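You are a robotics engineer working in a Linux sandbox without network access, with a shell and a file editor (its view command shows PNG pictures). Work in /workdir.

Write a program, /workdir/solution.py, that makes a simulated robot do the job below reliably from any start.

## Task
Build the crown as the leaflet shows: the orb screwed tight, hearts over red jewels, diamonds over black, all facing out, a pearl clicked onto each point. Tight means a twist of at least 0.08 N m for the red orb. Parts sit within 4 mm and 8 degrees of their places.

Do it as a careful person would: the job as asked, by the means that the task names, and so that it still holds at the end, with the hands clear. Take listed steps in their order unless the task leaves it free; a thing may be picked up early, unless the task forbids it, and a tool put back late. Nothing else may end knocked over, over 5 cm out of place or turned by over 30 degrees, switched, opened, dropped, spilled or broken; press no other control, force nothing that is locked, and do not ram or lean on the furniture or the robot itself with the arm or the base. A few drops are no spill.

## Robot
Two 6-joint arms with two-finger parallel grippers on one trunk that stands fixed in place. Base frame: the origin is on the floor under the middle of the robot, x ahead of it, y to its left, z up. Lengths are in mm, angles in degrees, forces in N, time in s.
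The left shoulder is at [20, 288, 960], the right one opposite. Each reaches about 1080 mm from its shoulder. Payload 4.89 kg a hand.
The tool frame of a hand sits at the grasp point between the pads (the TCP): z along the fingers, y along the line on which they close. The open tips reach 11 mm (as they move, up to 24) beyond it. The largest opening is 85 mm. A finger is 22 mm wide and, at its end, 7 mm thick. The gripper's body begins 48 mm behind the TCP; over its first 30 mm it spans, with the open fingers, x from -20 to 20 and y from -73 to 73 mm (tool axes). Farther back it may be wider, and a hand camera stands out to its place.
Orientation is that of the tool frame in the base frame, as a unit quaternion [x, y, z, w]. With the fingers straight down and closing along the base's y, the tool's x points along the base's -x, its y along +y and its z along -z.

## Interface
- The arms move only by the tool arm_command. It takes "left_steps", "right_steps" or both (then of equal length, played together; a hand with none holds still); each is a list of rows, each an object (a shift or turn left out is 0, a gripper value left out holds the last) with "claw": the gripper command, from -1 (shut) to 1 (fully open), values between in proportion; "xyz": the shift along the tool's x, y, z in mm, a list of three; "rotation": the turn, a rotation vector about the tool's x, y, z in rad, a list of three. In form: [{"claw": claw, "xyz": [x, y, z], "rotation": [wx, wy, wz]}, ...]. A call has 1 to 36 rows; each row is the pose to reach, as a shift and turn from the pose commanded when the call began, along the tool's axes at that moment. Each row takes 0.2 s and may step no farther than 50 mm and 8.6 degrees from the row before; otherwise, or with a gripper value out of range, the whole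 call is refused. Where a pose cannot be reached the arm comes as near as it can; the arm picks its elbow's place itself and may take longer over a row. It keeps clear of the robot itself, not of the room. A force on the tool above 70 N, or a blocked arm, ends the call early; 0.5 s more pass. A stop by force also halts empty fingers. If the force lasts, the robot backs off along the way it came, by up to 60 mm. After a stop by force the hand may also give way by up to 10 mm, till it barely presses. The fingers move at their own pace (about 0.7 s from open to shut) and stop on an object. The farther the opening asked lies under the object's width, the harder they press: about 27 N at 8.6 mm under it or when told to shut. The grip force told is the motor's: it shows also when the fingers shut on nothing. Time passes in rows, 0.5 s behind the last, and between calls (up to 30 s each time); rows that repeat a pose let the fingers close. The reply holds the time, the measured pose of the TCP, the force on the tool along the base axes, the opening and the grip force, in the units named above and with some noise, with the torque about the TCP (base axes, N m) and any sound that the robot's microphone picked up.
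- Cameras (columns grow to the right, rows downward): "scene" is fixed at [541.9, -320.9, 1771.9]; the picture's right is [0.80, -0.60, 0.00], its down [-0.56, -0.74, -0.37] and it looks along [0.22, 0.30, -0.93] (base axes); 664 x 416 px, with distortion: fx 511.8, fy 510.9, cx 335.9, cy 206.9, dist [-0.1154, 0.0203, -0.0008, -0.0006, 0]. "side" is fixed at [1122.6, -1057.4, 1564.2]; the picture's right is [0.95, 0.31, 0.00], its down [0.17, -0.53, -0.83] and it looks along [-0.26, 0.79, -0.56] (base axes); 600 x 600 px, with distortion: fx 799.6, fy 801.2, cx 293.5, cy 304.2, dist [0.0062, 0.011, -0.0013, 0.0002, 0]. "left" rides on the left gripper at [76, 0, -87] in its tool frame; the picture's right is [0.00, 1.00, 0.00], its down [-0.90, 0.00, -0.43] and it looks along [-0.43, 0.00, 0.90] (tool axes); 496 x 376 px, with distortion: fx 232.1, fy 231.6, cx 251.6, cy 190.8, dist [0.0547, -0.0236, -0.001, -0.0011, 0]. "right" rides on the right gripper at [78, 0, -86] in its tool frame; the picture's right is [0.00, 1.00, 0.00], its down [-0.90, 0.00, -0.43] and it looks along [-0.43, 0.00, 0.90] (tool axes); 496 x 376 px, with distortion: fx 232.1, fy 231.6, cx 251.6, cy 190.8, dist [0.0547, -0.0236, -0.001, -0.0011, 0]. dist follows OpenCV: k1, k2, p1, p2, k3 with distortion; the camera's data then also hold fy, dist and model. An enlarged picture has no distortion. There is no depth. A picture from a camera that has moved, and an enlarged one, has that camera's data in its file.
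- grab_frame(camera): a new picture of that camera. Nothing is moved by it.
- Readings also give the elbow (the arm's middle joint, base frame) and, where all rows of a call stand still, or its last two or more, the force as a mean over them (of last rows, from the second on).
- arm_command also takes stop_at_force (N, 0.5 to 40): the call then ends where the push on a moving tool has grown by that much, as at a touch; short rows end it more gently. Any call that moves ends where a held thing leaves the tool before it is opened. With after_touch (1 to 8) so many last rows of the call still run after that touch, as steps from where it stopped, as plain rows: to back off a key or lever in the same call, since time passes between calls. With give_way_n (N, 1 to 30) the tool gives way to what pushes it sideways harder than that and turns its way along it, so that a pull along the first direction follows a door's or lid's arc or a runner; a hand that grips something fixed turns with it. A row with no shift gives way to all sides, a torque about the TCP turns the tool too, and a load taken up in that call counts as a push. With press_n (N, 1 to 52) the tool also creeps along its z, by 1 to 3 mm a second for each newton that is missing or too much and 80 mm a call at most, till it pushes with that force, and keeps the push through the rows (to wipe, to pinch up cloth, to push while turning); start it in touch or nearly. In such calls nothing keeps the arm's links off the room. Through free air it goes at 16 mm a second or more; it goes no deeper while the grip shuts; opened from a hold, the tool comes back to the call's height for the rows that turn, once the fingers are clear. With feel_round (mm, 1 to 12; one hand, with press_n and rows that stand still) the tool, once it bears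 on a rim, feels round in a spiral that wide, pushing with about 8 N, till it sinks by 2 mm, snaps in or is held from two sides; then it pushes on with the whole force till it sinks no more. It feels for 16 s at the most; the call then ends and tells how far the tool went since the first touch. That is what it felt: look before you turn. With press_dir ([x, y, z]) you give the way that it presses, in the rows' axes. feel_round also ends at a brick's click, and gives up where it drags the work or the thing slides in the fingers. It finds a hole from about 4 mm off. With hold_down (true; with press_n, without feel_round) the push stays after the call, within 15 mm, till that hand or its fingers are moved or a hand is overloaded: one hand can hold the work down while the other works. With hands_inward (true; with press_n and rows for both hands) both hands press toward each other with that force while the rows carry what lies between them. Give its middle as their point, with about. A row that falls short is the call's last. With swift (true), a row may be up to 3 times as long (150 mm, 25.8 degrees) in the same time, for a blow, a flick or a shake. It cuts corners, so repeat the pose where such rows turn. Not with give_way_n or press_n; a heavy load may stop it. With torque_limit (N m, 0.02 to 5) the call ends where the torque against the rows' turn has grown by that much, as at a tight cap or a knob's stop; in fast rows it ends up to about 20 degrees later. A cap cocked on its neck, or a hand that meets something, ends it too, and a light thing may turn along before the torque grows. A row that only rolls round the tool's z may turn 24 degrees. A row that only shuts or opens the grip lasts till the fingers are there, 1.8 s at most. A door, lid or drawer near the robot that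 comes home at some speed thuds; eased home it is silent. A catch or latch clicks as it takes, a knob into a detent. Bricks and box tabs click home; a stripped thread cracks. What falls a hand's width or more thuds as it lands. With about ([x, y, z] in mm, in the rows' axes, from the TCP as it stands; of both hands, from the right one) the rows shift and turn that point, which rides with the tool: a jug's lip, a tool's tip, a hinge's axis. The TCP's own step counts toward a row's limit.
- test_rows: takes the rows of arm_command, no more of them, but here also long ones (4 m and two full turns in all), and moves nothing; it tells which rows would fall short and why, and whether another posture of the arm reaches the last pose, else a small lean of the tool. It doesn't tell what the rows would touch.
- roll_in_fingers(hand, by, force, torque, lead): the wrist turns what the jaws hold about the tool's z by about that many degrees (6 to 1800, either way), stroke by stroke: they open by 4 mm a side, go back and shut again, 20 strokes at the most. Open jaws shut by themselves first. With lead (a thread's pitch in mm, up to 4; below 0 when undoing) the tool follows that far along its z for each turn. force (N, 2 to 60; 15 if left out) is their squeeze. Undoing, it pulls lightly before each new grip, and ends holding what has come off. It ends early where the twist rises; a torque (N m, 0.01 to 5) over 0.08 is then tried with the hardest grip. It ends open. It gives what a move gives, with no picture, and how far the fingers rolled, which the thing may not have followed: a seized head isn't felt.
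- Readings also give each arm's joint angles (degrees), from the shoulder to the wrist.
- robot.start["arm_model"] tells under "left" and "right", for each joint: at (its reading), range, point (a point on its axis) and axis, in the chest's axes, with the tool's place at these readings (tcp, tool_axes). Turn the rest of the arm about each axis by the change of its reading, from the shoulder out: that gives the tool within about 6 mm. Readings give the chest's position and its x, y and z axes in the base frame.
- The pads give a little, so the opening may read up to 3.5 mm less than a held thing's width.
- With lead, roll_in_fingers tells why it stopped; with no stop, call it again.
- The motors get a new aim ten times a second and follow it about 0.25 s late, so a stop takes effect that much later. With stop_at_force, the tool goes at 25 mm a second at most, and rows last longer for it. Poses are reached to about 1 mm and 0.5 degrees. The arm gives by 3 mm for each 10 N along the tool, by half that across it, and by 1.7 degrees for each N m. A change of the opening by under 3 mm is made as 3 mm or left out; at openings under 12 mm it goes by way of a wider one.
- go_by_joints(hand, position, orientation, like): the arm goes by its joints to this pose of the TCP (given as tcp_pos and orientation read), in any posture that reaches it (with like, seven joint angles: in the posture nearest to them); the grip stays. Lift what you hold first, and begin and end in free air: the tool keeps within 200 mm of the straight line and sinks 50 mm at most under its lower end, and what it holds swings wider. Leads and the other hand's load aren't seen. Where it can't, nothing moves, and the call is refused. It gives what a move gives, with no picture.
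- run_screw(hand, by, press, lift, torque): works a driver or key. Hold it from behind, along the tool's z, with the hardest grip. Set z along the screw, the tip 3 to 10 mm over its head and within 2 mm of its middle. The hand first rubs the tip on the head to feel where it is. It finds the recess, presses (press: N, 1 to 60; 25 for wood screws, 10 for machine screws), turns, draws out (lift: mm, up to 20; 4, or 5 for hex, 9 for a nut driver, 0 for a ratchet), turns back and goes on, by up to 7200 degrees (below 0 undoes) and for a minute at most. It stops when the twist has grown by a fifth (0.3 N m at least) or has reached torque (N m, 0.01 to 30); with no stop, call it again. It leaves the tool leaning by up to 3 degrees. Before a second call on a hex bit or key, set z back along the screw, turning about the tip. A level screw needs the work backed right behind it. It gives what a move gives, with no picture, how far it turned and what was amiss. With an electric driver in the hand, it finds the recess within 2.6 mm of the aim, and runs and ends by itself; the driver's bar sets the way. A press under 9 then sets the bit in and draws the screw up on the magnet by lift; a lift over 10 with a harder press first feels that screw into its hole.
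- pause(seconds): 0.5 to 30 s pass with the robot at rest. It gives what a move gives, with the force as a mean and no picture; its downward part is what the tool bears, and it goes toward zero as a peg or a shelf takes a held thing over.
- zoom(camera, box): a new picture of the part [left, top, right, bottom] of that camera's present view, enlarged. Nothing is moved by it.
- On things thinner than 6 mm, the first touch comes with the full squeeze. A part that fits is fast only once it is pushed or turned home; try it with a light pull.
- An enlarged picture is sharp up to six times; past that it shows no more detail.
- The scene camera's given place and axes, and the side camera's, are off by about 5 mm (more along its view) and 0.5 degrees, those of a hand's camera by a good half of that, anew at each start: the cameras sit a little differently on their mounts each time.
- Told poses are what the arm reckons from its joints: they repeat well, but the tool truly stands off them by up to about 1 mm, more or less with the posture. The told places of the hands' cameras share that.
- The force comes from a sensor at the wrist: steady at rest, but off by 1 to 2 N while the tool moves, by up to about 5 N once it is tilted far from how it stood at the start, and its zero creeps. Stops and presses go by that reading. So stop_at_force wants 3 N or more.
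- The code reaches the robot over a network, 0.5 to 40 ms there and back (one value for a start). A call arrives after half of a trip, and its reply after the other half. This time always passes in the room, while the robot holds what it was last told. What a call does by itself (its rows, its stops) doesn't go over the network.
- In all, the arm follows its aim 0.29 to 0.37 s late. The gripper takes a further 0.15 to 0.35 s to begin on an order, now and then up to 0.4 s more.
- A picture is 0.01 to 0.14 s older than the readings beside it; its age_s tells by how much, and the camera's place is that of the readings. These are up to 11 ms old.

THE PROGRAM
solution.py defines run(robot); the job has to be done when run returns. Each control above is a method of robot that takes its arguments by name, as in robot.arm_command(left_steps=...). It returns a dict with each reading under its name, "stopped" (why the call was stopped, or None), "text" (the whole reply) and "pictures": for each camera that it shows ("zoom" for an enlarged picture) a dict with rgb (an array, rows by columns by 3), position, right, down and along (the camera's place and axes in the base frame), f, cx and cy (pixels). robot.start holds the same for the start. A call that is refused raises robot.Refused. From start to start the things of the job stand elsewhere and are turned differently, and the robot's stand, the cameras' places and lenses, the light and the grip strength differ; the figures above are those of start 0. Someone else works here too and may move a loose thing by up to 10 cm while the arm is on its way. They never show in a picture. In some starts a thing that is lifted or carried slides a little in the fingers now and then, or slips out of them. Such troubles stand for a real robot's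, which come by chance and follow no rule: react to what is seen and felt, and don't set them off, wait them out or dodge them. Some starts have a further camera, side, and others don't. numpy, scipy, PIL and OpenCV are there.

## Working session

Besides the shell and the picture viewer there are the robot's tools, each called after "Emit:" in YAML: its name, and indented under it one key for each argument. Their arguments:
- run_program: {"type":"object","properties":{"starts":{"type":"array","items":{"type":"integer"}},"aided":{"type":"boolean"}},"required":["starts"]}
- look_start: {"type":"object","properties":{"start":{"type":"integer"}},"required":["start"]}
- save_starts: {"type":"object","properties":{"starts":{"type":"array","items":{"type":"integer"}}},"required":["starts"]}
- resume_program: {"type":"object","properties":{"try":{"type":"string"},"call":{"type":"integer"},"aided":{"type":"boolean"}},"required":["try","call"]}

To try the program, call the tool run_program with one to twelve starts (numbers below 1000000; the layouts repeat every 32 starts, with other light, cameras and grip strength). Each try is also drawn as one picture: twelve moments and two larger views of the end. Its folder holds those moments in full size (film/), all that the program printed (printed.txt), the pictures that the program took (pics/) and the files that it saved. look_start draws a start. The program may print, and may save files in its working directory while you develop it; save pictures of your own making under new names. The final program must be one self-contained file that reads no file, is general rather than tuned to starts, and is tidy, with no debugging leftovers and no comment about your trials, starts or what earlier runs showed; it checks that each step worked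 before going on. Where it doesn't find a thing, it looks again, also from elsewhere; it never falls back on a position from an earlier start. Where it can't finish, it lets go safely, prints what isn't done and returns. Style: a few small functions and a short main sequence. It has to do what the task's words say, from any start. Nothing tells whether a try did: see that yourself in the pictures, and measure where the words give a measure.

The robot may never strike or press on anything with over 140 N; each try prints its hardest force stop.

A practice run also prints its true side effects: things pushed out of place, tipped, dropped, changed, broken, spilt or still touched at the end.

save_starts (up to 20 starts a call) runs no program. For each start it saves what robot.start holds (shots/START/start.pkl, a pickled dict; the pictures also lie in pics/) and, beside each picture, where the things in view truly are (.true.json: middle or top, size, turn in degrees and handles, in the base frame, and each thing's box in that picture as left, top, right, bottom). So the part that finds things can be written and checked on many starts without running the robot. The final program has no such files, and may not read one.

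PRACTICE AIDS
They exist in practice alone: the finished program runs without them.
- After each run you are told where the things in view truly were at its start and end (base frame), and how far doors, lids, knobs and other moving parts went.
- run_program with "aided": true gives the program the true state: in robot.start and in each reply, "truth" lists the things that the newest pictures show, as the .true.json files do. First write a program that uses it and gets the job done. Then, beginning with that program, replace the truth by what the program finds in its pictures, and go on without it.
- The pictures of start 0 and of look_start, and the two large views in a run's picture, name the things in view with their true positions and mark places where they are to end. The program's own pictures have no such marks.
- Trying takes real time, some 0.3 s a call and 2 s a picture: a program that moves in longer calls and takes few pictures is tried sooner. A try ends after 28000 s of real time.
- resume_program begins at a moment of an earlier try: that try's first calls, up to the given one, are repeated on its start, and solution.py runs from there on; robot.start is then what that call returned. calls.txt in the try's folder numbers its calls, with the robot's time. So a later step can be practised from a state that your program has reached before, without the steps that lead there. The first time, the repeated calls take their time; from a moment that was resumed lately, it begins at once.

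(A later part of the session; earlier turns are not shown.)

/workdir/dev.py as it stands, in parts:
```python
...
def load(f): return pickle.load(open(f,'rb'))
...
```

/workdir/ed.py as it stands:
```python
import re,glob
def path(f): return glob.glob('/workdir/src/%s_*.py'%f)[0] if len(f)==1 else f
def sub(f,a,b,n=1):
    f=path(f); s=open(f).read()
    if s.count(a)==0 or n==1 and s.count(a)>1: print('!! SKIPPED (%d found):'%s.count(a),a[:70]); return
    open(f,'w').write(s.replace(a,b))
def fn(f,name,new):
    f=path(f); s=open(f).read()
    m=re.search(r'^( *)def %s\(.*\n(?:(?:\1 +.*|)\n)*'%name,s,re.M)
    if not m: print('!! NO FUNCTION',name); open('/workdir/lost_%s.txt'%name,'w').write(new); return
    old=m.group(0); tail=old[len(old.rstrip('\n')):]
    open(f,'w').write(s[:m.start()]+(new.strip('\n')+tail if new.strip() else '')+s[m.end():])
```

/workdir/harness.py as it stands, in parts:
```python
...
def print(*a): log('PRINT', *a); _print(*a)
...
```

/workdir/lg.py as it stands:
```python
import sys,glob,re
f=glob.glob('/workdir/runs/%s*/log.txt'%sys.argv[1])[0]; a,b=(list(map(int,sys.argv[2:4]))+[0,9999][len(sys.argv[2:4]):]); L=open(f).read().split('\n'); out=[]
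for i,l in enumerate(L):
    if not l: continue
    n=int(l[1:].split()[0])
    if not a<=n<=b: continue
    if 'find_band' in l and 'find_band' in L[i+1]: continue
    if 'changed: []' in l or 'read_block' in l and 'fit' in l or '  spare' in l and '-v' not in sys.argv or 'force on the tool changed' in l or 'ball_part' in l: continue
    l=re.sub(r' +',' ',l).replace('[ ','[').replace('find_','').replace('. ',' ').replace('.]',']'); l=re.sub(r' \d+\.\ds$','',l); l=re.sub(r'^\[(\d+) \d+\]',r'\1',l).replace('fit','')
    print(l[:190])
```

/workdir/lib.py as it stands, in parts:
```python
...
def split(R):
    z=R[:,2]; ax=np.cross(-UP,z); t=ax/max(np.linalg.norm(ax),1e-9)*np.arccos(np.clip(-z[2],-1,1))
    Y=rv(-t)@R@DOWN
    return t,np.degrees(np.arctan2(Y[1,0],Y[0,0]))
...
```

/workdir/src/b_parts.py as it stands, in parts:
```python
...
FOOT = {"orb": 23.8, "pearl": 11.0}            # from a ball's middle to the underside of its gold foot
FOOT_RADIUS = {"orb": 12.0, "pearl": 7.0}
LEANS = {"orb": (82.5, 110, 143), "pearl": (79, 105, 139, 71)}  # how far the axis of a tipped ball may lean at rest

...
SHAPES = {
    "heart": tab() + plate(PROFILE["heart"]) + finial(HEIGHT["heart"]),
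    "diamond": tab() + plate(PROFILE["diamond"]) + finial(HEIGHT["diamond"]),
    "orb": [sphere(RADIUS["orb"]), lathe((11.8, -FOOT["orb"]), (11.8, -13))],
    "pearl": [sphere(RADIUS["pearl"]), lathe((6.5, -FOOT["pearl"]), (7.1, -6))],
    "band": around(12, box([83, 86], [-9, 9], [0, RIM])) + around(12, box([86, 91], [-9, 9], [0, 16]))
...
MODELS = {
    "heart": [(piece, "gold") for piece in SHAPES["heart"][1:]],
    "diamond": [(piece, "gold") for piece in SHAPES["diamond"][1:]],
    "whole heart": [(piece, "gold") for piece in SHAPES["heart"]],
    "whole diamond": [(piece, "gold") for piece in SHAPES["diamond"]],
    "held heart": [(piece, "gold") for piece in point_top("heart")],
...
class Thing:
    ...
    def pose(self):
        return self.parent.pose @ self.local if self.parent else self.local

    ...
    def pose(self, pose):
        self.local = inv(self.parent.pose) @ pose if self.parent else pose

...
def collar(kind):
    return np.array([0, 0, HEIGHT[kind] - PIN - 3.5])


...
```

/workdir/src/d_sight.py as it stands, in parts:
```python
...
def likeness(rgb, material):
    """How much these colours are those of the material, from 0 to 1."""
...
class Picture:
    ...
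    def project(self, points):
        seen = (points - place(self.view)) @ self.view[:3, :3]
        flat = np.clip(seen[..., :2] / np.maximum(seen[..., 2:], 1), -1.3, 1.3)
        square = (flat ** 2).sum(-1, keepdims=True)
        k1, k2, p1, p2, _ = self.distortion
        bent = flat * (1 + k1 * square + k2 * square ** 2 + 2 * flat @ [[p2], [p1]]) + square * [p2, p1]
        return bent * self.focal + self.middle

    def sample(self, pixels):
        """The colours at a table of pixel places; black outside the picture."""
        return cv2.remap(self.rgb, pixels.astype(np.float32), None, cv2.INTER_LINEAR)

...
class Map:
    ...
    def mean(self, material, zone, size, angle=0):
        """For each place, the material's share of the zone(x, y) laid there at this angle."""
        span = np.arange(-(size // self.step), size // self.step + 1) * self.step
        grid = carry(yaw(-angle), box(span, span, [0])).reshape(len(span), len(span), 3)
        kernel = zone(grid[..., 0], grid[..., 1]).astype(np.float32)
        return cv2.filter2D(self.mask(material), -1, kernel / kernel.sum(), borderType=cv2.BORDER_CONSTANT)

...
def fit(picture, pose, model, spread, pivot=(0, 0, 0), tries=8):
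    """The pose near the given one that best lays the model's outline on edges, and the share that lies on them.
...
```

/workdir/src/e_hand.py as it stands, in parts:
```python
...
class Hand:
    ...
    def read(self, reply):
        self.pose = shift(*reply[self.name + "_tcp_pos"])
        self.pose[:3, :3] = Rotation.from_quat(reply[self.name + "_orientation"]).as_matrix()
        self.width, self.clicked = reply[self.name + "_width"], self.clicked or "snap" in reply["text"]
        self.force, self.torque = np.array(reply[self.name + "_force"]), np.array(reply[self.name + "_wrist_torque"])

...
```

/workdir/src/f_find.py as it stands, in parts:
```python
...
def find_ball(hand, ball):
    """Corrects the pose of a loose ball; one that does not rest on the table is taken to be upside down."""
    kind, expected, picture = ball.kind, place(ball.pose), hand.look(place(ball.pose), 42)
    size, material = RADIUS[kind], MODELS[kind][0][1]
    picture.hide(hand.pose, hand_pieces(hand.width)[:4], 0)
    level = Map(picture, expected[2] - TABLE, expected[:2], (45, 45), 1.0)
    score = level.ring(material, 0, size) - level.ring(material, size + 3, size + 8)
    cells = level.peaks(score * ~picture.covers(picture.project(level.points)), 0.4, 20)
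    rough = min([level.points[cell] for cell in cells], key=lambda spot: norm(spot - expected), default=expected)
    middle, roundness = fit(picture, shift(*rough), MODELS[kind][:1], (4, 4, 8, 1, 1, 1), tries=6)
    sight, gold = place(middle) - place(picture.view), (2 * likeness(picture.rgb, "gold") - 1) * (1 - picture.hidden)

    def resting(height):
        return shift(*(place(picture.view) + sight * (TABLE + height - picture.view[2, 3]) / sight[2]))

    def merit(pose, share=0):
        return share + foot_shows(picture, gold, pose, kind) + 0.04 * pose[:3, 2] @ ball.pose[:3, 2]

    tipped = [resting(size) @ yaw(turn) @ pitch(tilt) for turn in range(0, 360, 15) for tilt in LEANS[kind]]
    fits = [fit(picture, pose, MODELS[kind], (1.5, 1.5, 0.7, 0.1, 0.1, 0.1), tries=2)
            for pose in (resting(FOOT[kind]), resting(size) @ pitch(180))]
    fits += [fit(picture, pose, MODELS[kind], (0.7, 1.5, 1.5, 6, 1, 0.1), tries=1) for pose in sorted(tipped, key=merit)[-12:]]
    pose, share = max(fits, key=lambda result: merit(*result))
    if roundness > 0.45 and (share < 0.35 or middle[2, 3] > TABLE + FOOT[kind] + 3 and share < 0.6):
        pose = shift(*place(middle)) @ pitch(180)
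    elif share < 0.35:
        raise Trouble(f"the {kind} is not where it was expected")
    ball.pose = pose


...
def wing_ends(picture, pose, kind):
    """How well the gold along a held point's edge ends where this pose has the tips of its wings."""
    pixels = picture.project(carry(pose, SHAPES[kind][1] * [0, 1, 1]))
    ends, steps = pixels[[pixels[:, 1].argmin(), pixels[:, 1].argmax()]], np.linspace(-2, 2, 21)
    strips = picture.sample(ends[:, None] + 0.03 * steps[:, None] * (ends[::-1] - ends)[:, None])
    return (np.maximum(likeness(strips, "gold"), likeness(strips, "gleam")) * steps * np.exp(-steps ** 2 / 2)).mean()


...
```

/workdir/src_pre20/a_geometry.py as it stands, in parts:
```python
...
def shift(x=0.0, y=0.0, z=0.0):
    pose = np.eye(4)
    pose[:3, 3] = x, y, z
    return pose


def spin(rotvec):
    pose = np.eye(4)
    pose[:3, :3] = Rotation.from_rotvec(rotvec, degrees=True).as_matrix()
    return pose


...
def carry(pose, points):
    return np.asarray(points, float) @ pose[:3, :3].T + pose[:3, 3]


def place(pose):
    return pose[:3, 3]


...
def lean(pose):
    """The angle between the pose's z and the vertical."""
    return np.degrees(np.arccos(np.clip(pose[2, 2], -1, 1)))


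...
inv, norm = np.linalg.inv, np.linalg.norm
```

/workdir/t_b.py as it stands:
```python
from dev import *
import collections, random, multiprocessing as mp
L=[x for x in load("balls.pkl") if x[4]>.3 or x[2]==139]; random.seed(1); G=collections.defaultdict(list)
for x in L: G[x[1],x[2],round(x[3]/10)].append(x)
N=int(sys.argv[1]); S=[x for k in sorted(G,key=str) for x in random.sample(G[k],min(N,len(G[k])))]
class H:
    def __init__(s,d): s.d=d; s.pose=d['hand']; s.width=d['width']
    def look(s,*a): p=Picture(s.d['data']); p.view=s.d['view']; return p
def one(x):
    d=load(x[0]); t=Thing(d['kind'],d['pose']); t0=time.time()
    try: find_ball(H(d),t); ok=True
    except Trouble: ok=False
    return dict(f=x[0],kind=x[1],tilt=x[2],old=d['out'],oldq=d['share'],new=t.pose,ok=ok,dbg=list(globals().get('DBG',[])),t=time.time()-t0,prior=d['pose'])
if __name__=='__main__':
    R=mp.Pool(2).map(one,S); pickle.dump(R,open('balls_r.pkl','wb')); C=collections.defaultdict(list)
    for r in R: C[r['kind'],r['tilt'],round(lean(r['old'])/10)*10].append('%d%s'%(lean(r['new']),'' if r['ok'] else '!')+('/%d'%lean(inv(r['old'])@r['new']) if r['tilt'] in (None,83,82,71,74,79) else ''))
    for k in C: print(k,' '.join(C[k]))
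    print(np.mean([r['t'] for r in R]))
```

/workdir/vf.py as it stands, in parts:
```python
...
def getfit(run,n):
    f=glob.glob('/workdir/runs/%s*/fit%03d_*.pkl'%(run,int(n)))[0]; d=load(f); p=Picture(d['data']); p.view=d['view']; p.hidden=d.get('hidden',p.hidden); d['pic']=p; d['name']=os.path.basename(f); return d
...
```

View /workdir/v/a.png

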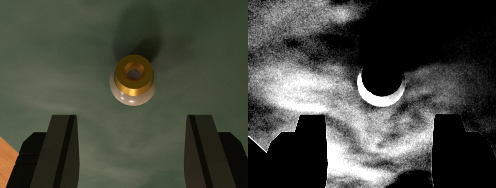

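```bash
cd /workdir && export OMP_NUM_THREADS=1 && python3 - <<'E'
from ed import *
sub('f','''    rough = min([level.points[cell] for cell in cells], key=lambda spot: norm(spot - expected), default=expected)
    middle, roundness = fit(picture, shift(*rough), MODELS[kind][:1], (4, 4, 8, 1, 1, 1), tries=6)
''','''    starts = [expected] + sorted([level.points[cell] for cell in cells], key=lambda spot: norm(spot - expected))[:1]
    middle, roundness = max((fit(picture, shift(*start), MODELS[kind][:1], (4, 4, 8, 1, 1, 1), tries=6) for start in starts),
                            key=lambda result: result[1] - norm(place(result[0]) - expected) / 200)
''')
sub('b','FOOT_RADIUS = {"orb": 12.0, "pearl": 7.0}\n','')
E
python3 lg.py 039_start1054 150 178 | cut -c1-150; python3 vf.py 039_start1054 22 23 25 45 47 24 -s420
```

```text
152 take -0.28 right heart at [805 210.2 767 ] tilt 50 roll -100 -> [890.2 81.7 786.1] tilt 50 roll 154
155 022_point_heart q 0.74 d [-0.4 -2.3 -0.2] [-0.4 -0.1 0.1] no truth
157 touch False off [0.3 0.2 0.2] F [0.1 -1.3 0.2] Tz -0.02 w 18.0
160 -> (True, 5.9)
160 put_on heart [890.2 81.7 786.1]
165 023_held_point_heart q 0.70 d [-1.1 -7.7 -1.8] [-5 0.7 0.7] no truth SLIDE
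166 024_band_band q 0.94 d [0.8 -0 0.7] [-0 0 0.1] no truth
168 touch True off [0.1 0.5 14.3] F [-1.7 -1.1 1.6] Tz 0.14 w 5.9
169 ! ['stopped in row 2 (right hand): it sank and bears again, or is held from two sides; the commanded pose is now the measured one']
169 FEEL dz -7.7 F [-0.6 -1.6 4.1] w 5.9
170 -> False
170 put_on heart [890.7 81.1 786.6]
172 025_held_point_heart q 0.73 d [-0 -0.5 -0.3] [-0.2 0.2 -0.1] no truth 
173 026_band_band q 0.94 d [0.1 0.8 0.3] [-0 0 -0.1] no truth
175 touch True off [-0.3 0.4 14.2] F [-2.2 -1.3 2.5] Tz 0.15 w 5.9
176 ! ['stopped in row 2 (right hand): it sank and bears again, or is held from two sides; the commanded pose is now the measured one']
176 FEEL dz -6.5 F [-0.9 -1.1 2.9] w 5.9
177 -> False
177 put_on heart [891.4 81.7 786.3]
```

View /workdir/v/a.png

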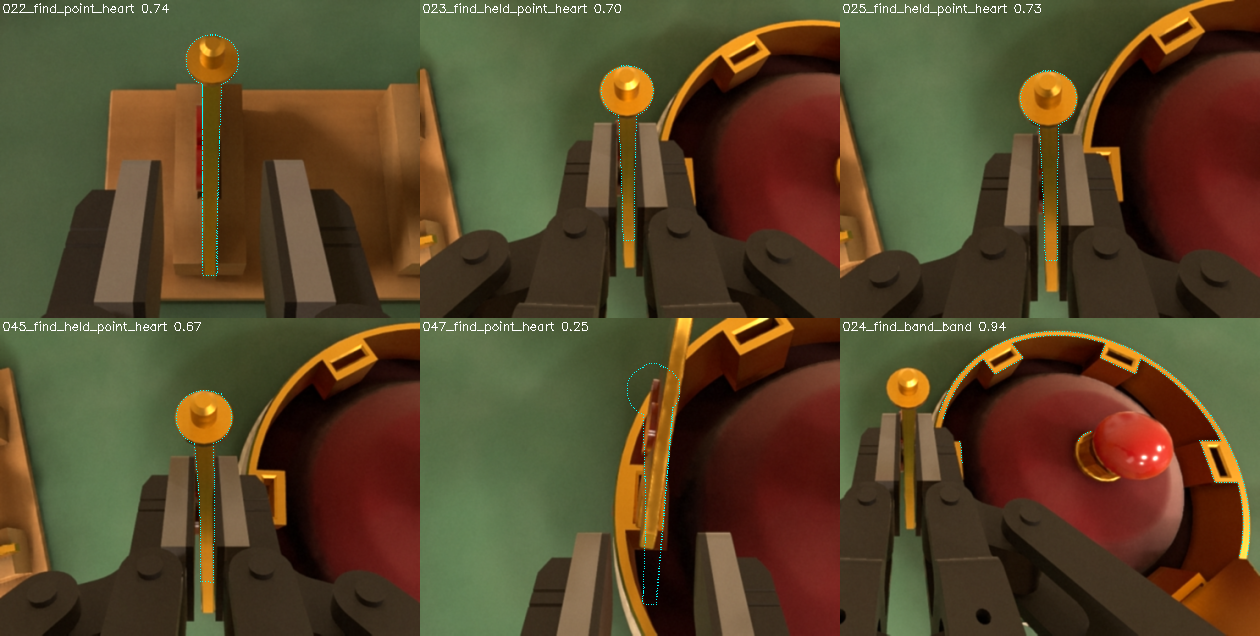

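```bash
cd /workdir && export OMP_NUM_THREADS=1 && sed -n '/^def wing_ends/,/^def find_held_ball/p' src_032/f_find.py; cat e18.py 2>/dev/null | head -30; ls t_*.py; ls runs/*/fit*_find_held_point_*.pkl | wc -l; python3 - <<'E'
from vf import *
d=getfit('039_start1054',23); p=d['pic']; pose=d['out']; pivot=shift(*collar('heart'))
for turn in range(-4,10):
    q=pose@pivot@spin([turn,0,0])@inv(pivot); px=p.project(carry(q,SHAPES['heart'][1]*[0,1,1])); fp=p.project(carry(q,np.vstack(SHAPES['heart'][-2:])))
    print(turn,round(wing_ends(p,q,'heart'),3),px[:,1].min().round(),px[:,1].max().round(),fp[:,1].min().round(),fp[:,1].max().round())
E
```

```text
def wing_ends(picture, pose, kind):
    """How well the gold along a held point's edge ends where this pose says that it does."""
    pixels = picture.project(carry(pose, np.vstack(SHAPES[kind]) * [0, 1, 1]))
    ends, steps = pixels[[pixels[:, 1].argmin(), pixels[:, 1].argmax()]], np.linspace(-2, 2, 21)
    strips = ends[:, None] + 0.025 * steps[:, None] * (ends[::-1] - ends)[:, None]
    return (likeness(picture.sample(strips), "gold") * steps * np.exp(-steps ** 2 / 2)).mean()


def find_held_ball(hand):
from ed import *
sub('d','''    "wood": (''','''    "gleam": ((0.55, 1.0), (0, 0.56), (90, 300)),
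    "wood": (''')
fn('f','wing_ends','''
def wing_ends(picture, pose, kind):
    """How well the gold along a held point's edge ends where this pose has the tips of its wings."""
    pixels = picture.project(carry(pose, SHAPES[kind][1] * [0, 1, 1]))
    ends, steps = pixels[[pixels[:, 1].argmin(), pixels[:, 1].argmax()]], np.linspace(-2, 2, 21)
    strips = picture.sample(ends[:, None] + 0.03 * steps[:, None] * (ends[::-1] - ends)[:, None])
    return (np.maximum(likeness(strips, "gold"), likeness(strips, "gleam")) * steps * np.exp(-steps ** 2 / 2)).mean()
''')
t_b.py
t_b0.py
t_bv.py
t_c.py
t_cal.py
t_d.py
t_fb.py
t_g.py
t_g2.py
t_h.py
t_h2.py
t_h3.py
t_h4.py
t_h5.py
t_hb.py
t_k.py
t_m.py
t_n.py
t_o.py
t_o2.py
t_o3.py
t_p.py
t_pin.py
t_r.py
t_se.py
t_sil.py
t_stray.py
t_survey.py
t_sz.py
t_v.py
t_wing.py
942
-4 0.0 62.0 266.0 78.0 139.0
-3 0.008 66.0 271.0 78.0 139.0
-2 0.044 69.0 275.0 78.0 139.0
-1 0.089 73.0 280.0 78.0 138.0
0 0.106 77.0 284.0 77.0 138.0
1 0.08 81.0 288.0 77.0 138.0
2 0.038 85.0 293.0 77.0 137.0
3 0.006 89.0 297.0 77.0 137.0
4 0.0 93.0 302.0 77.0 137.0
5 0.026 97.0 307.0 77.0 136.0
6 0.08 100.0 311.0 77.0 136.0
7 0.106 104.0 316.0 76.0 136.0
8 0.076 108.0 321.0 76.0 135.0
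9 0.026 112.0 326.0 75.0 135.0
```

```bash
cd /workdir && export OMP_NUM_THREADS=1 && cat > t_w2.py <<'E'
from vf import *
import multiprocessing as mp, collections
def make(sel,gleam=True,w=.03):
    def f(picture,pose,kind):
        pixels = picture.project(carry(pose, sel(kind) * [0, 1, 1]))
        ends, steps = pixels[[pixels[:, 1].argmin(), pixels[:, 1].argmax()]], np.linspace(-2, 2, 21)
        strips = picture.sample(ends[:, None] + w * steps[:, None] * (ends[::-1] - ends)[:, None])
        return (np.maximum(likeness(strips, "gold"), gleam*likeness(strips, "gleam")) * steps * np.exp(-steps ** 2 / 2)).mean()
    return f
V={'old':make(lambda k:np.vstack(SHAPES[k]),False,.025),'tips':make(lambda k:SHAPES[k][1]),'all':make(lambda k:np.vstack(SHAPES[k])),'notab':make(lambda k:np.vstack(SHAPES[k][1:]))}
def one(f):
    try: d=load(f)
    except Exception: return
    if 'out' not in d or d['share']<.4: return
    kind=d['kind'].split()[-1]; p=Picture(d['data']); p.view=d['view']; pivot=shift(*collar(kind)); pose=d['out']
    T=np.arange(-12,12.1,.4); S=[pose@pivot@spin([t,0,0])@inv(pivot) for t in T]; r={}
    for n,g in V.items(): s=np.array([g(p,q,kind) for q in S]); r[n]=(T[(s-abs(T)/1200).argmax()],s.max())
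    tr=[t for t in d['truth'] if kind in t['name']]; true=None
    if tr:
        c=np.array([carry(q,[0,0,32.25 if kind=='heart' else 21.25]) for q in S]); t=min(tr,key=lambda t:norm(t['centre']-c[30])); e=norm(c-t['centre'],axis=1)
        if e.min()<4: true=T[e.argmin()]
    return f,r,true,180-lean(d['hand'])
R=[r for r in mp.Pool(2).map(one,sorted(glob.glob('runs/0[23]*/fit*_find_held_point_*.pkl'))) if r]; pickle.dump(R,open('w2.pkl','wb'))
for n in V:
    e=np.array([abs(r[1][n][0]-r[2]) for r in R if r[2] is not None]); print(n,len(e),np.percentile(e,[50,90,99,100]),(e>3).sum())
for f,r,t,tilt in R:
    v=[x[0] for x in r.values()]
    if np.ptp(v)>1.5: print(f[5:].split('_find')[0],f[-9:-4],'tilt %.0f'%tilt,'true',t and round(t,1),' '.join('%s %.1f(%.2f)'%(n,*x) for n,x in r.items()))
E
time python3 t_w2.py
```

```text
multiprocessing.pool.RemoteTraceback: 
"""
Traceback (most recent call last):
  File "/workdir/t_w2.py", line 22, in one
    return f,r,true,180-lean(d['hand'])
                             ~^^^^^^^^
KeyError: 'hand'
"""

The above exception was the direct cause of the following exception:

Traceback (most recent call last):
  File "/workdir/t_w2.py", line 23, in <module>
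    R=[r for r in mp.Pool(2).map(one,sorted(glob.glob('runs/0[23]*/fit*_find_held_point_*.pkl'))) if r]; pickle.dump(R,open('w2.pkl','wb'))
                  ~~~~~~~~~~~~~~^^^^^^^^^^^^^^^^^^^^^^^^^^^^^^^^^^^^^^^^^^^^^^^^^^^^^^^^^^^^^^^^^
KeyError: 'hand'

real	0m8.366s
user	0m15.704s
sys	0m0.176s
```

```bash
cd /workdir && export OMP_NUM_THREADS=1 && sed -i "s/if 'out' not in d or/if 'hand' not in d or/" t_w2.py && time python3 t_w2.py
```

```text
old 275 [0.4 1.6 2.9 4.4] 3
tips 275 [ 0.8   2.   12.61 14.8 ] 11
all 275 [0.4 1.6 2.9 4.4] 3
notab 275 [0.4 1.6 2.9 4.4] 3
021_start126/fit025 heart tilt 49 true 8.4 old 7.2(0.18) tips -0.8(0.11) all 7.6(0.21) notab 7.6(0.21)
021_start126/fit027 heart tilt 47 true 8.4 old 7.6(0.18) tips -1.6(0.11) all 7.6(0.20) notab 7.6(0.20)
021_start126/fit029 heart tilt 47 true 9.2 old 7.6(0.18) tips -3.2(0.11) all 8.0(0.20) notab 8.0(0.20)
021_start126/fit031 heart tilt 48 true 9.6 old 8.0(0.18) tips -3.6(0.11) all 8.0(0.20) notab 8.0(0.20)
021_start126/fit033 heart tilt 49 true 9.2 old 7.6(0.18) tips -4.8(0.11) all 8.0(0.20) notab 8.0(0.20)
021_start126/fit035 heart tilt 49 true 9.2 old 7.2(0.18) tips -5.6(0.11) all 7.2(0.20) notab 7.2(0.20)
029_start142/fit042 heart tilt 50 true 0.4 old 0.0(0.20) tips -12.0(0.10) all 0.0(0.21) notab 0.0(0.21)
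030_start161/fit043 amond tilt 15 true 2.4 old 0.0(0.19) tips -0.8(0.17) all 0.8(0.19) notab 0.8(0.19)
030_start162/fit036 amond tilt 15 true -1.6 old 0.0(0.19) tips 0.0(0.18) all -2.0(0.20) notab -2.0(0.20)
030_start172/fit032 amond tilt 15 true 0.8 old 0.0(0.18) tips -1.6(0.18) all 0.0(0.19) notab 0.0(0.19)
030_start177/fit034 amond tilt 15 true -2.4 old 0.0(0.19) tips 0.0(0.19) all -1.6(0.20) notab -1.6(0.20)
034_start1036/fit040 amond tilt 15 true None old 0.0(0.13) tips -1.6(0.14) all 0.4(0.14) notab 0.4(0.14)
034_start1039/fit027 heart tilt 40 true None old 0.0(0.10) tips -7.6(0.11) all 6.4(0.11) notab 6.4(0.11)
034_start1039/fit029 heart tilt 47 true None old 0.0(0.10) tips -7.6(0.10) all 6.0(0.11) notab 6.0(0.11)
034_start1039/fit031 heart tilt 47 true None old 0.0(0.10) tips -4.4(0.10) all 0.4(0.11) notab 0.4(0.11)
034_start1039/fit033 heart tilt 47 true None old 0.0(0.10) tips -3.2(0.10) all 0.4(0.11) notab 0.4(0.11)
036_start1046/fit061 amond tilt 15 true 1.6 old 0.0(0.20) tips 0.0(0.19) all 1.6(0.20) notab 1.6(0.20)
037_start1031/fit033 amond tilt 15 true -2.8 old 0.0(0.19) tips 0.0(0.18) all -1.6(0.21) notab -1.6(0.21)
039_start1054/fit023 heart tilt 50 true None old 6.8(0.19) tips 0.0(0.11) all 6.8(0.21) notab 6.8(0.21)
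039_start1054/fit025 heart tilt 45 true None old 6.8(0.19) tips 0.0(0.11) all 7.2(0.21) notab 7.2(0.21)
039_start1054/fit027 heart tilt 45 true None old 7.2(0.19) tips 0.0(0.11) all 7.6(0.21) notab 7.6(0.21)
039_start1054/fit029 heart tilt 45 true None old 7.6(0.18) tips 0.0(0.11) all 8.0(0.21) notab 8.0(0.21)
039_start1054/fit031 heart tilt 45 true None old 7.6(0.18) tips 0.0(0.11) all 8.4(0.21) notab 8.4(0.21)
039_start1054/fit033 heart tilt 45 true None old 8.0(0.19) tips 0.0(0.11) all 8.0(0.21) notab 8.0(0.21)
039_start1054/fit035 heart tilt 45 true None old 7.6(0.18) tips 0.0(0.11) all 8.0(0.21) notab 8.0(0.21)
039_start1054/fit037 heart tilt 45 true None old 7.2(0.18) tips 0.0(0.11) all 8.0(0.21) notab 8.0(0.21)
039_start1054/fit039 heart tilt 45 true None old 7.6(0.19) tips 0.0(0.11) all 8.0(0.21) notab 8.0(0.21)
039_start1054/fit041 heart tilt 45 true None old 8.0(0.18) tips 0.0(0.11) all 8.4(0.21) notab 8.4(0.21)
039_start1054/fit043 heart tilt 45 true None old 7.6(0.19) tips 0.0(0.11) all 8.0(0.21) notab 8.0(0.21)
039_start1054/fit045 heart tilt 45 true None old 6.8(0.19) tips 0.0(0.11) all 7.6(0.21) notab 7.6(0.21)
039_start1059/fit039 amond tilt 15 true None old -0.8(0.15) tips 0.0(0.20) all 1.6(0.20) notab 1.6(0.20)
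real	0m9.362s
user	0m17.152s
sys	0m0.183s
```

```bash
cd /workdir && grep -n "def wing_ends" -A 25 src/f_find.py && cat build.py && wc -l src/*
```

```text
281:def wing_ends(picture, pose, kind):
282-    """How well the gold along a held point's edge ends where this pose has the tips of its wings."""
283-    pixels = picture.project(carry(pose, SHAPES[kind][1] * [0, 1, 1]))
284-    ends, steps = pixels[[pixels[:, 1].argmin(), pixels[:, 1].argmax()]], np.linspace(-2, 2, 21)
285-    strips = picture.sample(ends[:, None] + 0.03 * steps[:, None] * (ends[::-1] - ends)[:, None])
286-    return (np.maximum(likeness(strips, "gold"), likeness(strips, "gleam")) * steps * np.exp(-steps ** 2 / 2)).mean()
287-
288-
289-def find_held_ball(hand):
290-    """The pads keep a ball midway between them, but it may slide along them and turn about them."""
291-    ball, model = hand.held, MODELS[hand.held.kind]
292-    ball.local = shift(y=-ball.local[1, 3]) @ ball.local
293-    picture = hand.look(place(ball.pose), FOOT[ball.kind] + 16)
294-    picture.hide(hand.pose, hand_pieces(hand.width - 2)[:2], 4)
295-    square = yaw(azimuth(ball.local[1, :3]) - 90)
296-    unmoved = fit(picture, ball.pose @ square, model, (0.3, 0.2, 0.3, 0.5, 1, 0.1), tries=1)[1]
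297-    pose = fit(picture, ball.pose @ square, model[:1], (2.5, 0.2, 2.5, 0.1, 0.1, 0.1), tries=6)[0]
298-    pose, share = fit(picture, pose, model, (0.1, 0.1, 0.1, 1, 12, 0.1), tries=8)
299-    if share > max(0.35, unmoved + 0.15):
300-        ball.pose = pose @ inv(square)
301-
302-
303-def find_hanging_point(hand):
304-    """A point that is pinched by its collar shows its face to the camera, and may swing and spin."""
305-    point = hand.held
306-    picture = hand.look(carry(point.pose, np.vstack(SHAPES[point.kind])), 20)
import sys,glob,base64,os,re
src=''.join(open(f).read() for f in sorted(glob.glob('/workdir/src/[a-z]_*.py')))
if sys.argv[1:2]!=['final']:
    res={}
    for run,call in zip(sys.argv[1::2],map(int,sys.argv[2::2])):
        d=glob.glob('/workdir/runs/%s*'%run)[0]; call=min(c for c in (int(f[-7:-4]) for f in glob.glob(d+'/state*.bin')) if c>=call)
        t=int(re.search(r'^\[%d (\d+)\] == survey'%call,open(d+'/log.txt').read(),re.M).group(1)); print(os.path.basename(d),'call',call,'t',t)
        res[t]=(call,base64.b64encode(open(d+'/state%03d.bin'%call,'rb').read()).decode())
    src+=open('/workdir/harness.py').read()+'RESUMES = %r\n'%(res,)+(open(os.environ['X']).read() if os.environ.get('X') else '')
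open('/workdir/solution.py','w').write(src); compile(src,'s','exec'); print(len(src.split('\n')),'lines')
   89 src/a_geometry.py
  160 src/b_parts.py
  110 src/c_arm.py
  175 src/d_sight.py
  117 src/e_hand.py
  327 src/f_find.py
  185 src/g_bench.py
  166 src/h_plan.py
  349 src/i_steps.py
 1678 total
```

```bash
cd /workdir && export OMP_NUM_THREADS=1 && python3 - <<'E'
p='src/f_find.py'
s=open(p).read()
s=s.replace('SHAPES[kind][1] * [0, 1, 1]','np.vstack(SHAPES[kind]) * [0, 1, 1]')
s=s.replace('How well the gold along a held point\'s edge ends where this pose has the tips of its wings.','How well the gold along a held point\'s edge ends where this pose says that it does.')
open(p,'w').write(s)
E
python3 build.py && timeout 400 python3 t_b.py 25 | tail -30; cat src/a_geometry.py src/b_parts.py src/c_arm.py
```

```text
1822 lines
('orb', 0, 0) 0 0 0 0 0 0 0 0 0 0 0 0 0 0 0 0 0 0 0 0 0 0 0 0 0
('orb', 143, 80) 142 142 141
('orb', 180, 180) 179
('orb', 79, 80) 81/0 81/1
('orb', 82, 80) 82/0 82/0
('orb', 83, 0) 84/84 81/81
('orb', 83, 80) 82/0 82/0 83/0 83/0 82/0 83/0 83/0 83/1 83/0 82/0 83/0 83/0 85/2 83/0 83/0 83/0 83/0 83/0 83/0 83/0 82/0 82/0 83/0 83/0 83/0
('orb', None, 0) 0/0 0/0 0/0 0/0 0/0 0/0 0/0 0!/0 0/0 0/0 0/0 0/0 0/0 0/0
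('orb', None, 80) 82/0 82/0 83/0 83/0 83/0 83/0 83/0 82/0 82/0 83/0 82/0 83/0 83/0 82/0 82/0 82/0 85/3 82/0 83/0 82/0 82/0 83/0 82/0 83/0 82/0
('pearl', 0, 0) 0 0 0 0 0 0 0 0 0 0 0 0 0 0 0 0 0 0 0 0 0 0 0 0 0
('pearl', 105, 80) 104 104 104
('pearl', 139, 80) 138 137 139 139 138 138 138 138 139 139 138 137 138 138 137 139 138 138 138 138 138 138 138 139 138
('pearl', 180, 80) 179 179
('pearl', 71, 0) 71/71 71/71
('pearl', 71, 80) 70/7 71/51 71/8 71/10 71/38 71/9 71/7 71/92 70/8 70/7 71/114 71/9
('pearl', 74, 80) 71/8 70/9
('pearl', 82, 80) 79/0 79/0 79/0 79/0 78/0 80/0
('pearl', None, 0) 0/0 0/0 0/0 0/0 0/0 0/0 0/0 0/0 0/0 0/0 0/0 0/0 0/0 0/0 0/0 0/0 0/0 0/0 0/0 0/0 0/0 0/0 0/0 0/0 0/0
1.037414189001814
"""Builds the costume crown: the orb, three hearts, three diamonds, six pearls.

Lengths are in mm and angles in degrees. A pose is a 4x4 matrix in the base frame.
"""
import collections
import contextlib
import copy
import functools
import itertools

import cv2
import numpy as np
from scipy.ndimage import gaussian_filter1d, maximum_filter1d
from scipy.spatial import ConvexHull, cKDTree
from scipy.spatial.transform import Rotation

TABLE = 740.0


class Trouble(Exception):
    """A step did not work out; the bench is looked over again before the next try."""


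# ---------------------------------------------------------------- poses

def shift(x=0.0, y=0.0, z=0.0):
    pose = np.eye(4)
    pose[:3, 3] = x, y, z
    return pose


def spin(rotvec):
    pose = np.eye(4)
    pose[:3, :3] = Rotation.from_rotvec(rotvec, degrees=True).as_matrix()
    return pose


def yaw(angle):
    return spin([0, 0, angle])


def pitch(angle):
    return spin([0, angle, 0])


def raised(pose, height):
    return shift(z=height) @ pose


def carry(pose, points):
    return np.asarray(points, float) @ pose[:3, :3].T + pose[:3, 3]


def place(pose):
    return pose[:3, 3]


def rotvec(pose):
    return Rotation.from_matrix(pose[:3, :3]).as_rotvec(degrees=True)


def azimuth(vector):
    return np.degrees(np.arctan2(vector[1], vector[0]))


def lean(pose):
    """The angle between the pose's z and the vertical."""
    return np.degrees(np.arccos(np.clip(pose[2, 2], -1, 1)))


def levelled(pose, height=0.0):
    """The pose set upright at this height over the table."""
    return shift(*place(pose)[:2], TABLE + height) @ yaw(azimuth(pose[:3, 0]))


def differs(pose, other, distance, angle):
    return norm(place(pose) - place(other)) > distance or norm(rotvec(inv(other) @ pose)) > angle


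def wrap(angle, period=360):
    return (angle + period / 2) % period - period / 2


def pointing(heading, tilt):
    """Fingers down, then tilted toward heading; with tilt > 0 the camera is on the lower side."""
    return yaw(heading) @ pitch(180 - tilt)


inv, norm = np.linalg.inv, np.linalg.norm


# ---------------------------------------------------------------- the parts, as sets of convex pieces

def box(xs, ys, zs):
    return np.array(list(itertools.product(xs, ys, zs)), float)


def lathe(*rings, count=36):
    """A body of revolution round z through the given (radius, height) rings."""
    a = np.linspace(0, 2 * np.pi, count, endpoint=False)
    return np.vstack([np.c_[r * np.cos(a), r * np.sin(a), np.full(count, z)] for r, z in rings])


def around(step, piece):
    return [carry(yaw(angle), piece) for angle in range(0, 360, step)]


def sphere(radius):
    return lathe(*[(radius * np.sin(a), radius * np.cos(a)) for a in np.linspace(0, np.pi, 31)], count=60)


def plate(levels):
    """Slabs of a point's plate, 4 thick, between the given (half width, height) levels."""
    return [np.vstack([box([-2, 2], [-w, w], [z]) for w, z in pair]) for pair in zip(levels, levels[1:])]


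def tab():
    return [box([-2, 2], [-8, 8], [-TAB, 0])]


def finial(top):
    return [lathe((3.6, top - 11.3), (5.5, top - 8.2), (5.5, top - 6.5)), lathe((2.5, top - 6.5), (2.5, top - 0.6), (1.9, top))]


KIT = {"orb": 1, "heart": 3, "diamond": 3, "pearl": 6}
COLOUR = {"orb": "red", "heart": "gold", "diamond": "gold", "pearl": "pale"}
RIM, SLOT_RADIUS, WASHER, STUD = 46.0, 76.0, 63.5, 72.5
TAB, PIN, BLOCK_SEAT, BLOCK_PITCH = 20.0, 6.5, 27.0, 70.0
HEIGHT = {"heart": 84.5, "diamond": 62.5}      # from a point's shoulder to the top of its pin
PROFILE = {"heart": [(32.8, 0), (32.8, 5.8), (19.2, 22), (9.6, 46.7), (3.6, 73.2)],
           "diamond": [(32.8, 0), (32.8, 5.8), (19.2, 15), (8.9, 34.8), (3.6, 51.2)]}
RADIUS = {"orb": 14.9, "pearl": 9.0}
FOOT = {"orb": 23.8, "pearl": 11.0}            # from a ball's middle to the underside of its gold foot
LEANS = {"orb": (82.5, 110, 143), "pearl": (79, 105, 139, 71)}  # how far the axis of a tipped ball may lean at rest

# Origins: a point's shoulder (x out of its face), a ball's middle, and the table under the band
# (x toward a red jewel) or under a block (x the way its points face).
SHAPES = {
    "heart": tab() + plate(PROFILE["heart"]) + finial(HEIGHT["heart"]),
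    "diamond": tab() + plate(PROFILE["diamond"]) + finial(HEIGHT["diamond"]),
    "orb": [sphere(RADIUS["orb"]), lathe((11.8, -FOOT["orb"]), (11.8, -13))],
    "pearl": [sphere(RADIUS["pearl"]), lathe((6.5, -FOOT["pearl"]), (7.1, -6))],
    "band": around(12, box([83, 86], [-9, 9], [0, RIM])) + around(12, box([86, 91], [-9, 9], [0, 16]))
            + around(60, box([69.5, 83], [-11.5, 11.5], [RIM - TAB, RIM]))
            + [lathe((64, 17), (56, 39), (40, 52), (13, WASHER), (3, STUD))],
    "block": [box([-105, 105], [-36, 36], [0, 7])]
             + [box([x - 8, x + 8], [-30, 30], [7, 27]) for x in (-BLOCK_PITCH, 0, BLOCK_PITCH)],
}


def band_top():
    """The faces of the band that look up: the rim, the slots' housings and the washer."""
    edge = box([82.9, 86.1], [0], [RIM])
    return (around(6, np.r_[edge, carry(yaw(6), edge)]) + around(60, box([69.5, 83.4], [-11.5, 11.5], [RIM]))
            + [lathe((12.9, WASHER))])


def point_top(kind):
    """The faces of a point that look up: the plate's two narrow edges and the finial."""
    levels = PROFILE[kind][1:]
    return [np.vstack([box([-2, 2], [side * w], [z]) for w, z in pair])
            for pair in zip(levels, levels[1:]) for side in (1, -1)] + finial(HEIGHT[kind])


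# What the cameras look for: pieces with their materials.
MODELS = {
    "heart": [(piece, "gold") for piece in SHAPES["heart"][1:]],
    "diamond": [(piece, "gold") for piece in SHAPES["diamond"][1:]],
    "whole heart": [(piece, "gold") for piece in SHAPES["heart"]],
    "whole diamond": [(piece, "gold") for piece in SHAPES["diamond"]],
    "held heart": [(piece, "gold") for piece in point_top("heart")],
    "held diamond": [(piece, "gold") for piece in point_top("diamond")],
    "orb": list(zip(SHAPES["orb"], ("glossy red", "gold"))),
    "pearl": list(zip(SHAPES["pearl"], ("white", "gold"))),
    "band": [(piece, "gold") for piece in band_top()],
    "block": [(piece, "wood") for piece in SHAPES["block"]],
    "pads": [(box([11], [44.25 * side, 49.35 * side], [-26.35, 7.9]), "pad") for side in (1, -1)],
}


def top_surface(pieces, step):
    """Points on the upper side of a shape, on a grid of the given step."""
    cloud = []
    for piece in pieces:
        faces = ConvexHull(piece).equations
        low, high = piece.min(0), piece.max(0)
        grid = box(*[np.linspace(low[i], high[i], int((high[i] - low[i]) / step) + 2) for i in (0, 1)], [0])
        upper = faces[faces[:, 2] > 1e-6]
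        grid[:, 2] = (-(grid @ upper[:, :3].T + upper[:, 3]) / upper[:, 2]).min(1)
        cloud.append(grid[(grid @ faces[:, :3].T + faces[:, 3]).max(1) < 0.1])
    return np.vstack(cloud + [piece[::max(1, len(piece) // 80)] for piece in pieces])


CLOUDS = {kind: top_surface(pieces, 6 if kind in ("band", "block") else 3) for kind, pieces in SHAPES.items()}


class Thing:
    """Something on the table, or riding on its parent: a hand, a block, the band or a point."""

    def __init__(self, kind, pose, parent=None):
        self.kind, self.parent, self.pose = kind, parent, pose
        self.seen = False  # by a hand's camera, where it is now
        self.spot = place(pose)  # where the last look over the table showed it

    @property
    def pose(self):
        return self.parent.pose @ self.local if self.parent else self.local

    @pose.setter
    def pose(self, pose):
        self.local = inv(self.parent.pose) @ pose if self.parent else pose

    def attach(self, parent):
        self.parent, self.pose = parent, self.pose

    def rides_on(self, other):
        return self is other or (self.parent is not None and self.parent.rides_on(other))

    def cloud(self):
        return carry(self.pose, CLOUDS[self.kind])


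def flat(heading):
    """A point lying on its back, with its tip toward the heading."""
    return yaw(heading) @ pitch(90) @ yaw(180)


def fallen(thing):
    """Whether a thing is a loose point that lies more or less flat."""
    return thing.kind in HEIGHT and thing.parent is None and not askew(thing)


def askew(part):
    """Whether a loose part is a point that stands steeply, or a ball that is (or has to be taken to be) upside down."""
    return part.parent is None and (lean(part.pose) > 170 if part.kind in RADIUS else part.pose[2, 0] < 0.6)


def hangs(thing):
    """Whether a held thing is a point that is pinched by its collar, not by its faces."""
    return thing.kind in HEIGHT and abs(thing.local[1, 0]) < 0.8


def collar(kind):
    return np.array([0, 0, HEIGHT[kind] - PIN - 3.5])


def slot_pose(band, index):
    """Where a point's shoulder belongs; the even slots are over red jewels."""
    return band @ yaw(60 * index) @ shift(SLOT_RADIUS, 0, RIM)


# ---------------------------------------------------------------- reach and clearance

UPPER_ARM, FOREARM, WRIST_SIDE, WRIST_LINK, HAND_LENGTH = 425.0, 392.0, 134.0, 100.0, 242.0
STRETCH_LIMIT, ROLL_LIMIT, PARK_HEIGHT = 809.0, 168.0, 1100.0


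def shoulder(side):
    return np.array([60.0, 420.0 * side, 960.0])


def posture(side, pose):
    """How far the arm is stretched, the last joint's angle, and points along wrist and forearm."""
    wrist = place(pose) - HAND_LENGTH * pose[:3, 2] - shoulder(side)
    heading = np.arctan2(wrist[1], wrist[0]) + side * np.arcsin(min(1, WRIST_SIDE / norm(wrist[:2])))
    across = np.array([-np.sin(heading), np.cos(heading), 0])
    link = np.cross(pose[:3, 2], across)
    knuckle = wrist - WRIST_LINK * link / norm(link)
    end = knuckle + side * WRIST_SIDE * across
    stretch = norm(end)
    along = (stretch ** 2 + UPPER_ARM ** 2 - FOREARM ** 2) / (2 * stretch)
    elbow = (along * end + np.sqrt(max(0, UPPER_ARM ** 2 - along ** 2)) * np.cross(end, across)) / stretch
    links = np.vstack([wrist, np.linspace(knuckle, end, 3), np.linspace(end, elbow, 7)[1:4]])
    return stretch, np.degrees(np.arctan2(-across @ pose[:3, 0], across @ pose[:3, 1])), links + shoulder(side)


def ease(side, *poses):
    """What is left of the arm's reach and roll at the worst of these poses; below 0 is out of reach."""
    states = [posture(side, pose) for pose in poses]
    return min(min(STRETCH_LIMIT - stretch, ROLL_LIMIT - abs(roll)) for stretch, roll, _ in states)


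def fingertip(opening):
    """How far the fingertips stand beyond the TCP; the fingers swing on links 57.5 long."""
    return np.sqrt(57.5 ** 2 - (opening / 2 - 5.7) ** 2) - 33


def hand_boxes(opening):
    """Low and high corners of boxes round the hand's +y half, in the tool frame."""
    half, tip = opening / 2, fingertip(opening)
    return np.array([
        [[-11, half, tip - 38], [11, half + 7.5, tip]],
        [[-8, half, tip - 38], [8, half + 13, tip - 6]],
        [[-14, 0, -32], [14, half + 38, tip - 38]],
        [[-17, 0, -52], [17, 52 + opening / 3, -32]],
        [[-20, 0, -92], [20, 64 + opening / 9, -52]],
        [[-38, 0, -250], [38, 38, -92]],
        [[-56, 0, -125], [-30, 20, -76]],
        [[38, 0, -120], [98, 17, -77]]])


@functools.cache
def hand_pieces(opening):
    return [box(*zip(low, high)) * [1, side, 1] for low, high in hand_boxes(opening) for side in (1, -1)]


def clearance(side, pose, opening, cloud):
    """The least distance from hand and arm to the cloud of obstacles."""
    near = carry(inv(pose), cloud[norm(cloud - carry(pose, [0, 0, -90]), axis=1) < 180])
    near[:, 1] = abs(near[:, 1])
    gap = 50.0
    for low, high in hand_boxes(opening):
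        outside = np.maximum(low - near, near - high)
        gap = (norm(np.maximum(outside, 0), axis=1) + np.minimum(outside[:, [0, 2]].max(1), 0)
               * (outside[:, 1] < 0)).min(initial=gap)
    links = posture(side, pose)[2]
    tall = cloud[cloud[:, 2] > links[:, 2].min() - 110]
    return min([gap] + [norm(tall - link, axis=1).min(initial=200) - 60 for link in links])


def headroom(pose, opening):
    """The height of the hand's lowest corner over the table."""
    return carry(pose, np.vstack(hand_pieces(opening)))[:, 2].min() - TABLE


def relief(cloud, margin):
    """A function that tells, for points, the height of the highest obstacle within the margin round them."""
    def cells(points):
        return tuple(np.moveaxis(np.clip(points[..., :2] // 4 + (0, 300), 0, 599).astype(int), -1, 0))

    heights = np.full((600, 600), TABLE)
    np.maximum.at(heights, cells(cloud), cloud[:, 2])
    heights = cv2.dilate(heights, cv2.getStructuringElement(cv2.MORPH_ELLIPSE, (margin // 4 * 2 + 1,) * 2))
    return lambda points: heights[cells(points)]


def attitude(pose):
    """The tool's tilt from straight down, as a rotation vector, and its heading."""
    axis = np.cross([0, 0, -1], pose[:3, 2])
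    tilt = axis * (180 - lean(pose)) / max(norm(axis), 1e-9)
    return tilt, azimuth(-(spin(-tilt) @ pose)[:3, 0])


def between(side, start, goal, step=45.0):
    """Rows from start to goal that set off and arrive gently, rolling the way that the wrist can."""
    (tilt, heading), (goal_tilt, goal_heading) = attitude(start), attitude(goal)
    roll = posture(side, goal)[1] - posture(side, start)[1]
    turn, way = roll + wrap(goal_heading - heading - roll), place(goal) - place(start)
    count = int(1.6 * max(norm(way) / step, (abs(turn) + norm(goal_tilt - tilt)) / 8.4)) + 1
    return [shift(*(place(start) + part * way)) @ spin(tilt + part * (goal_tilt - tilt)) @ pointing(heading + part * turn, 0)
            for part in (1 - np.cos(np.linspace(0, np.pi, count + 1)[1:])) / 2]


def within_reach(side, pose):
    """The pose, drawn toward the shoulder as far as the arm needs."""
    inward = (shoulder(side) - place(pose)) * [1, 1, 0]
    while posture(side, pose)[0] > STRETCH_LIMIT:
        pose = shift(*(3 * inward / norm(inward))) @ pose
    return pose
```

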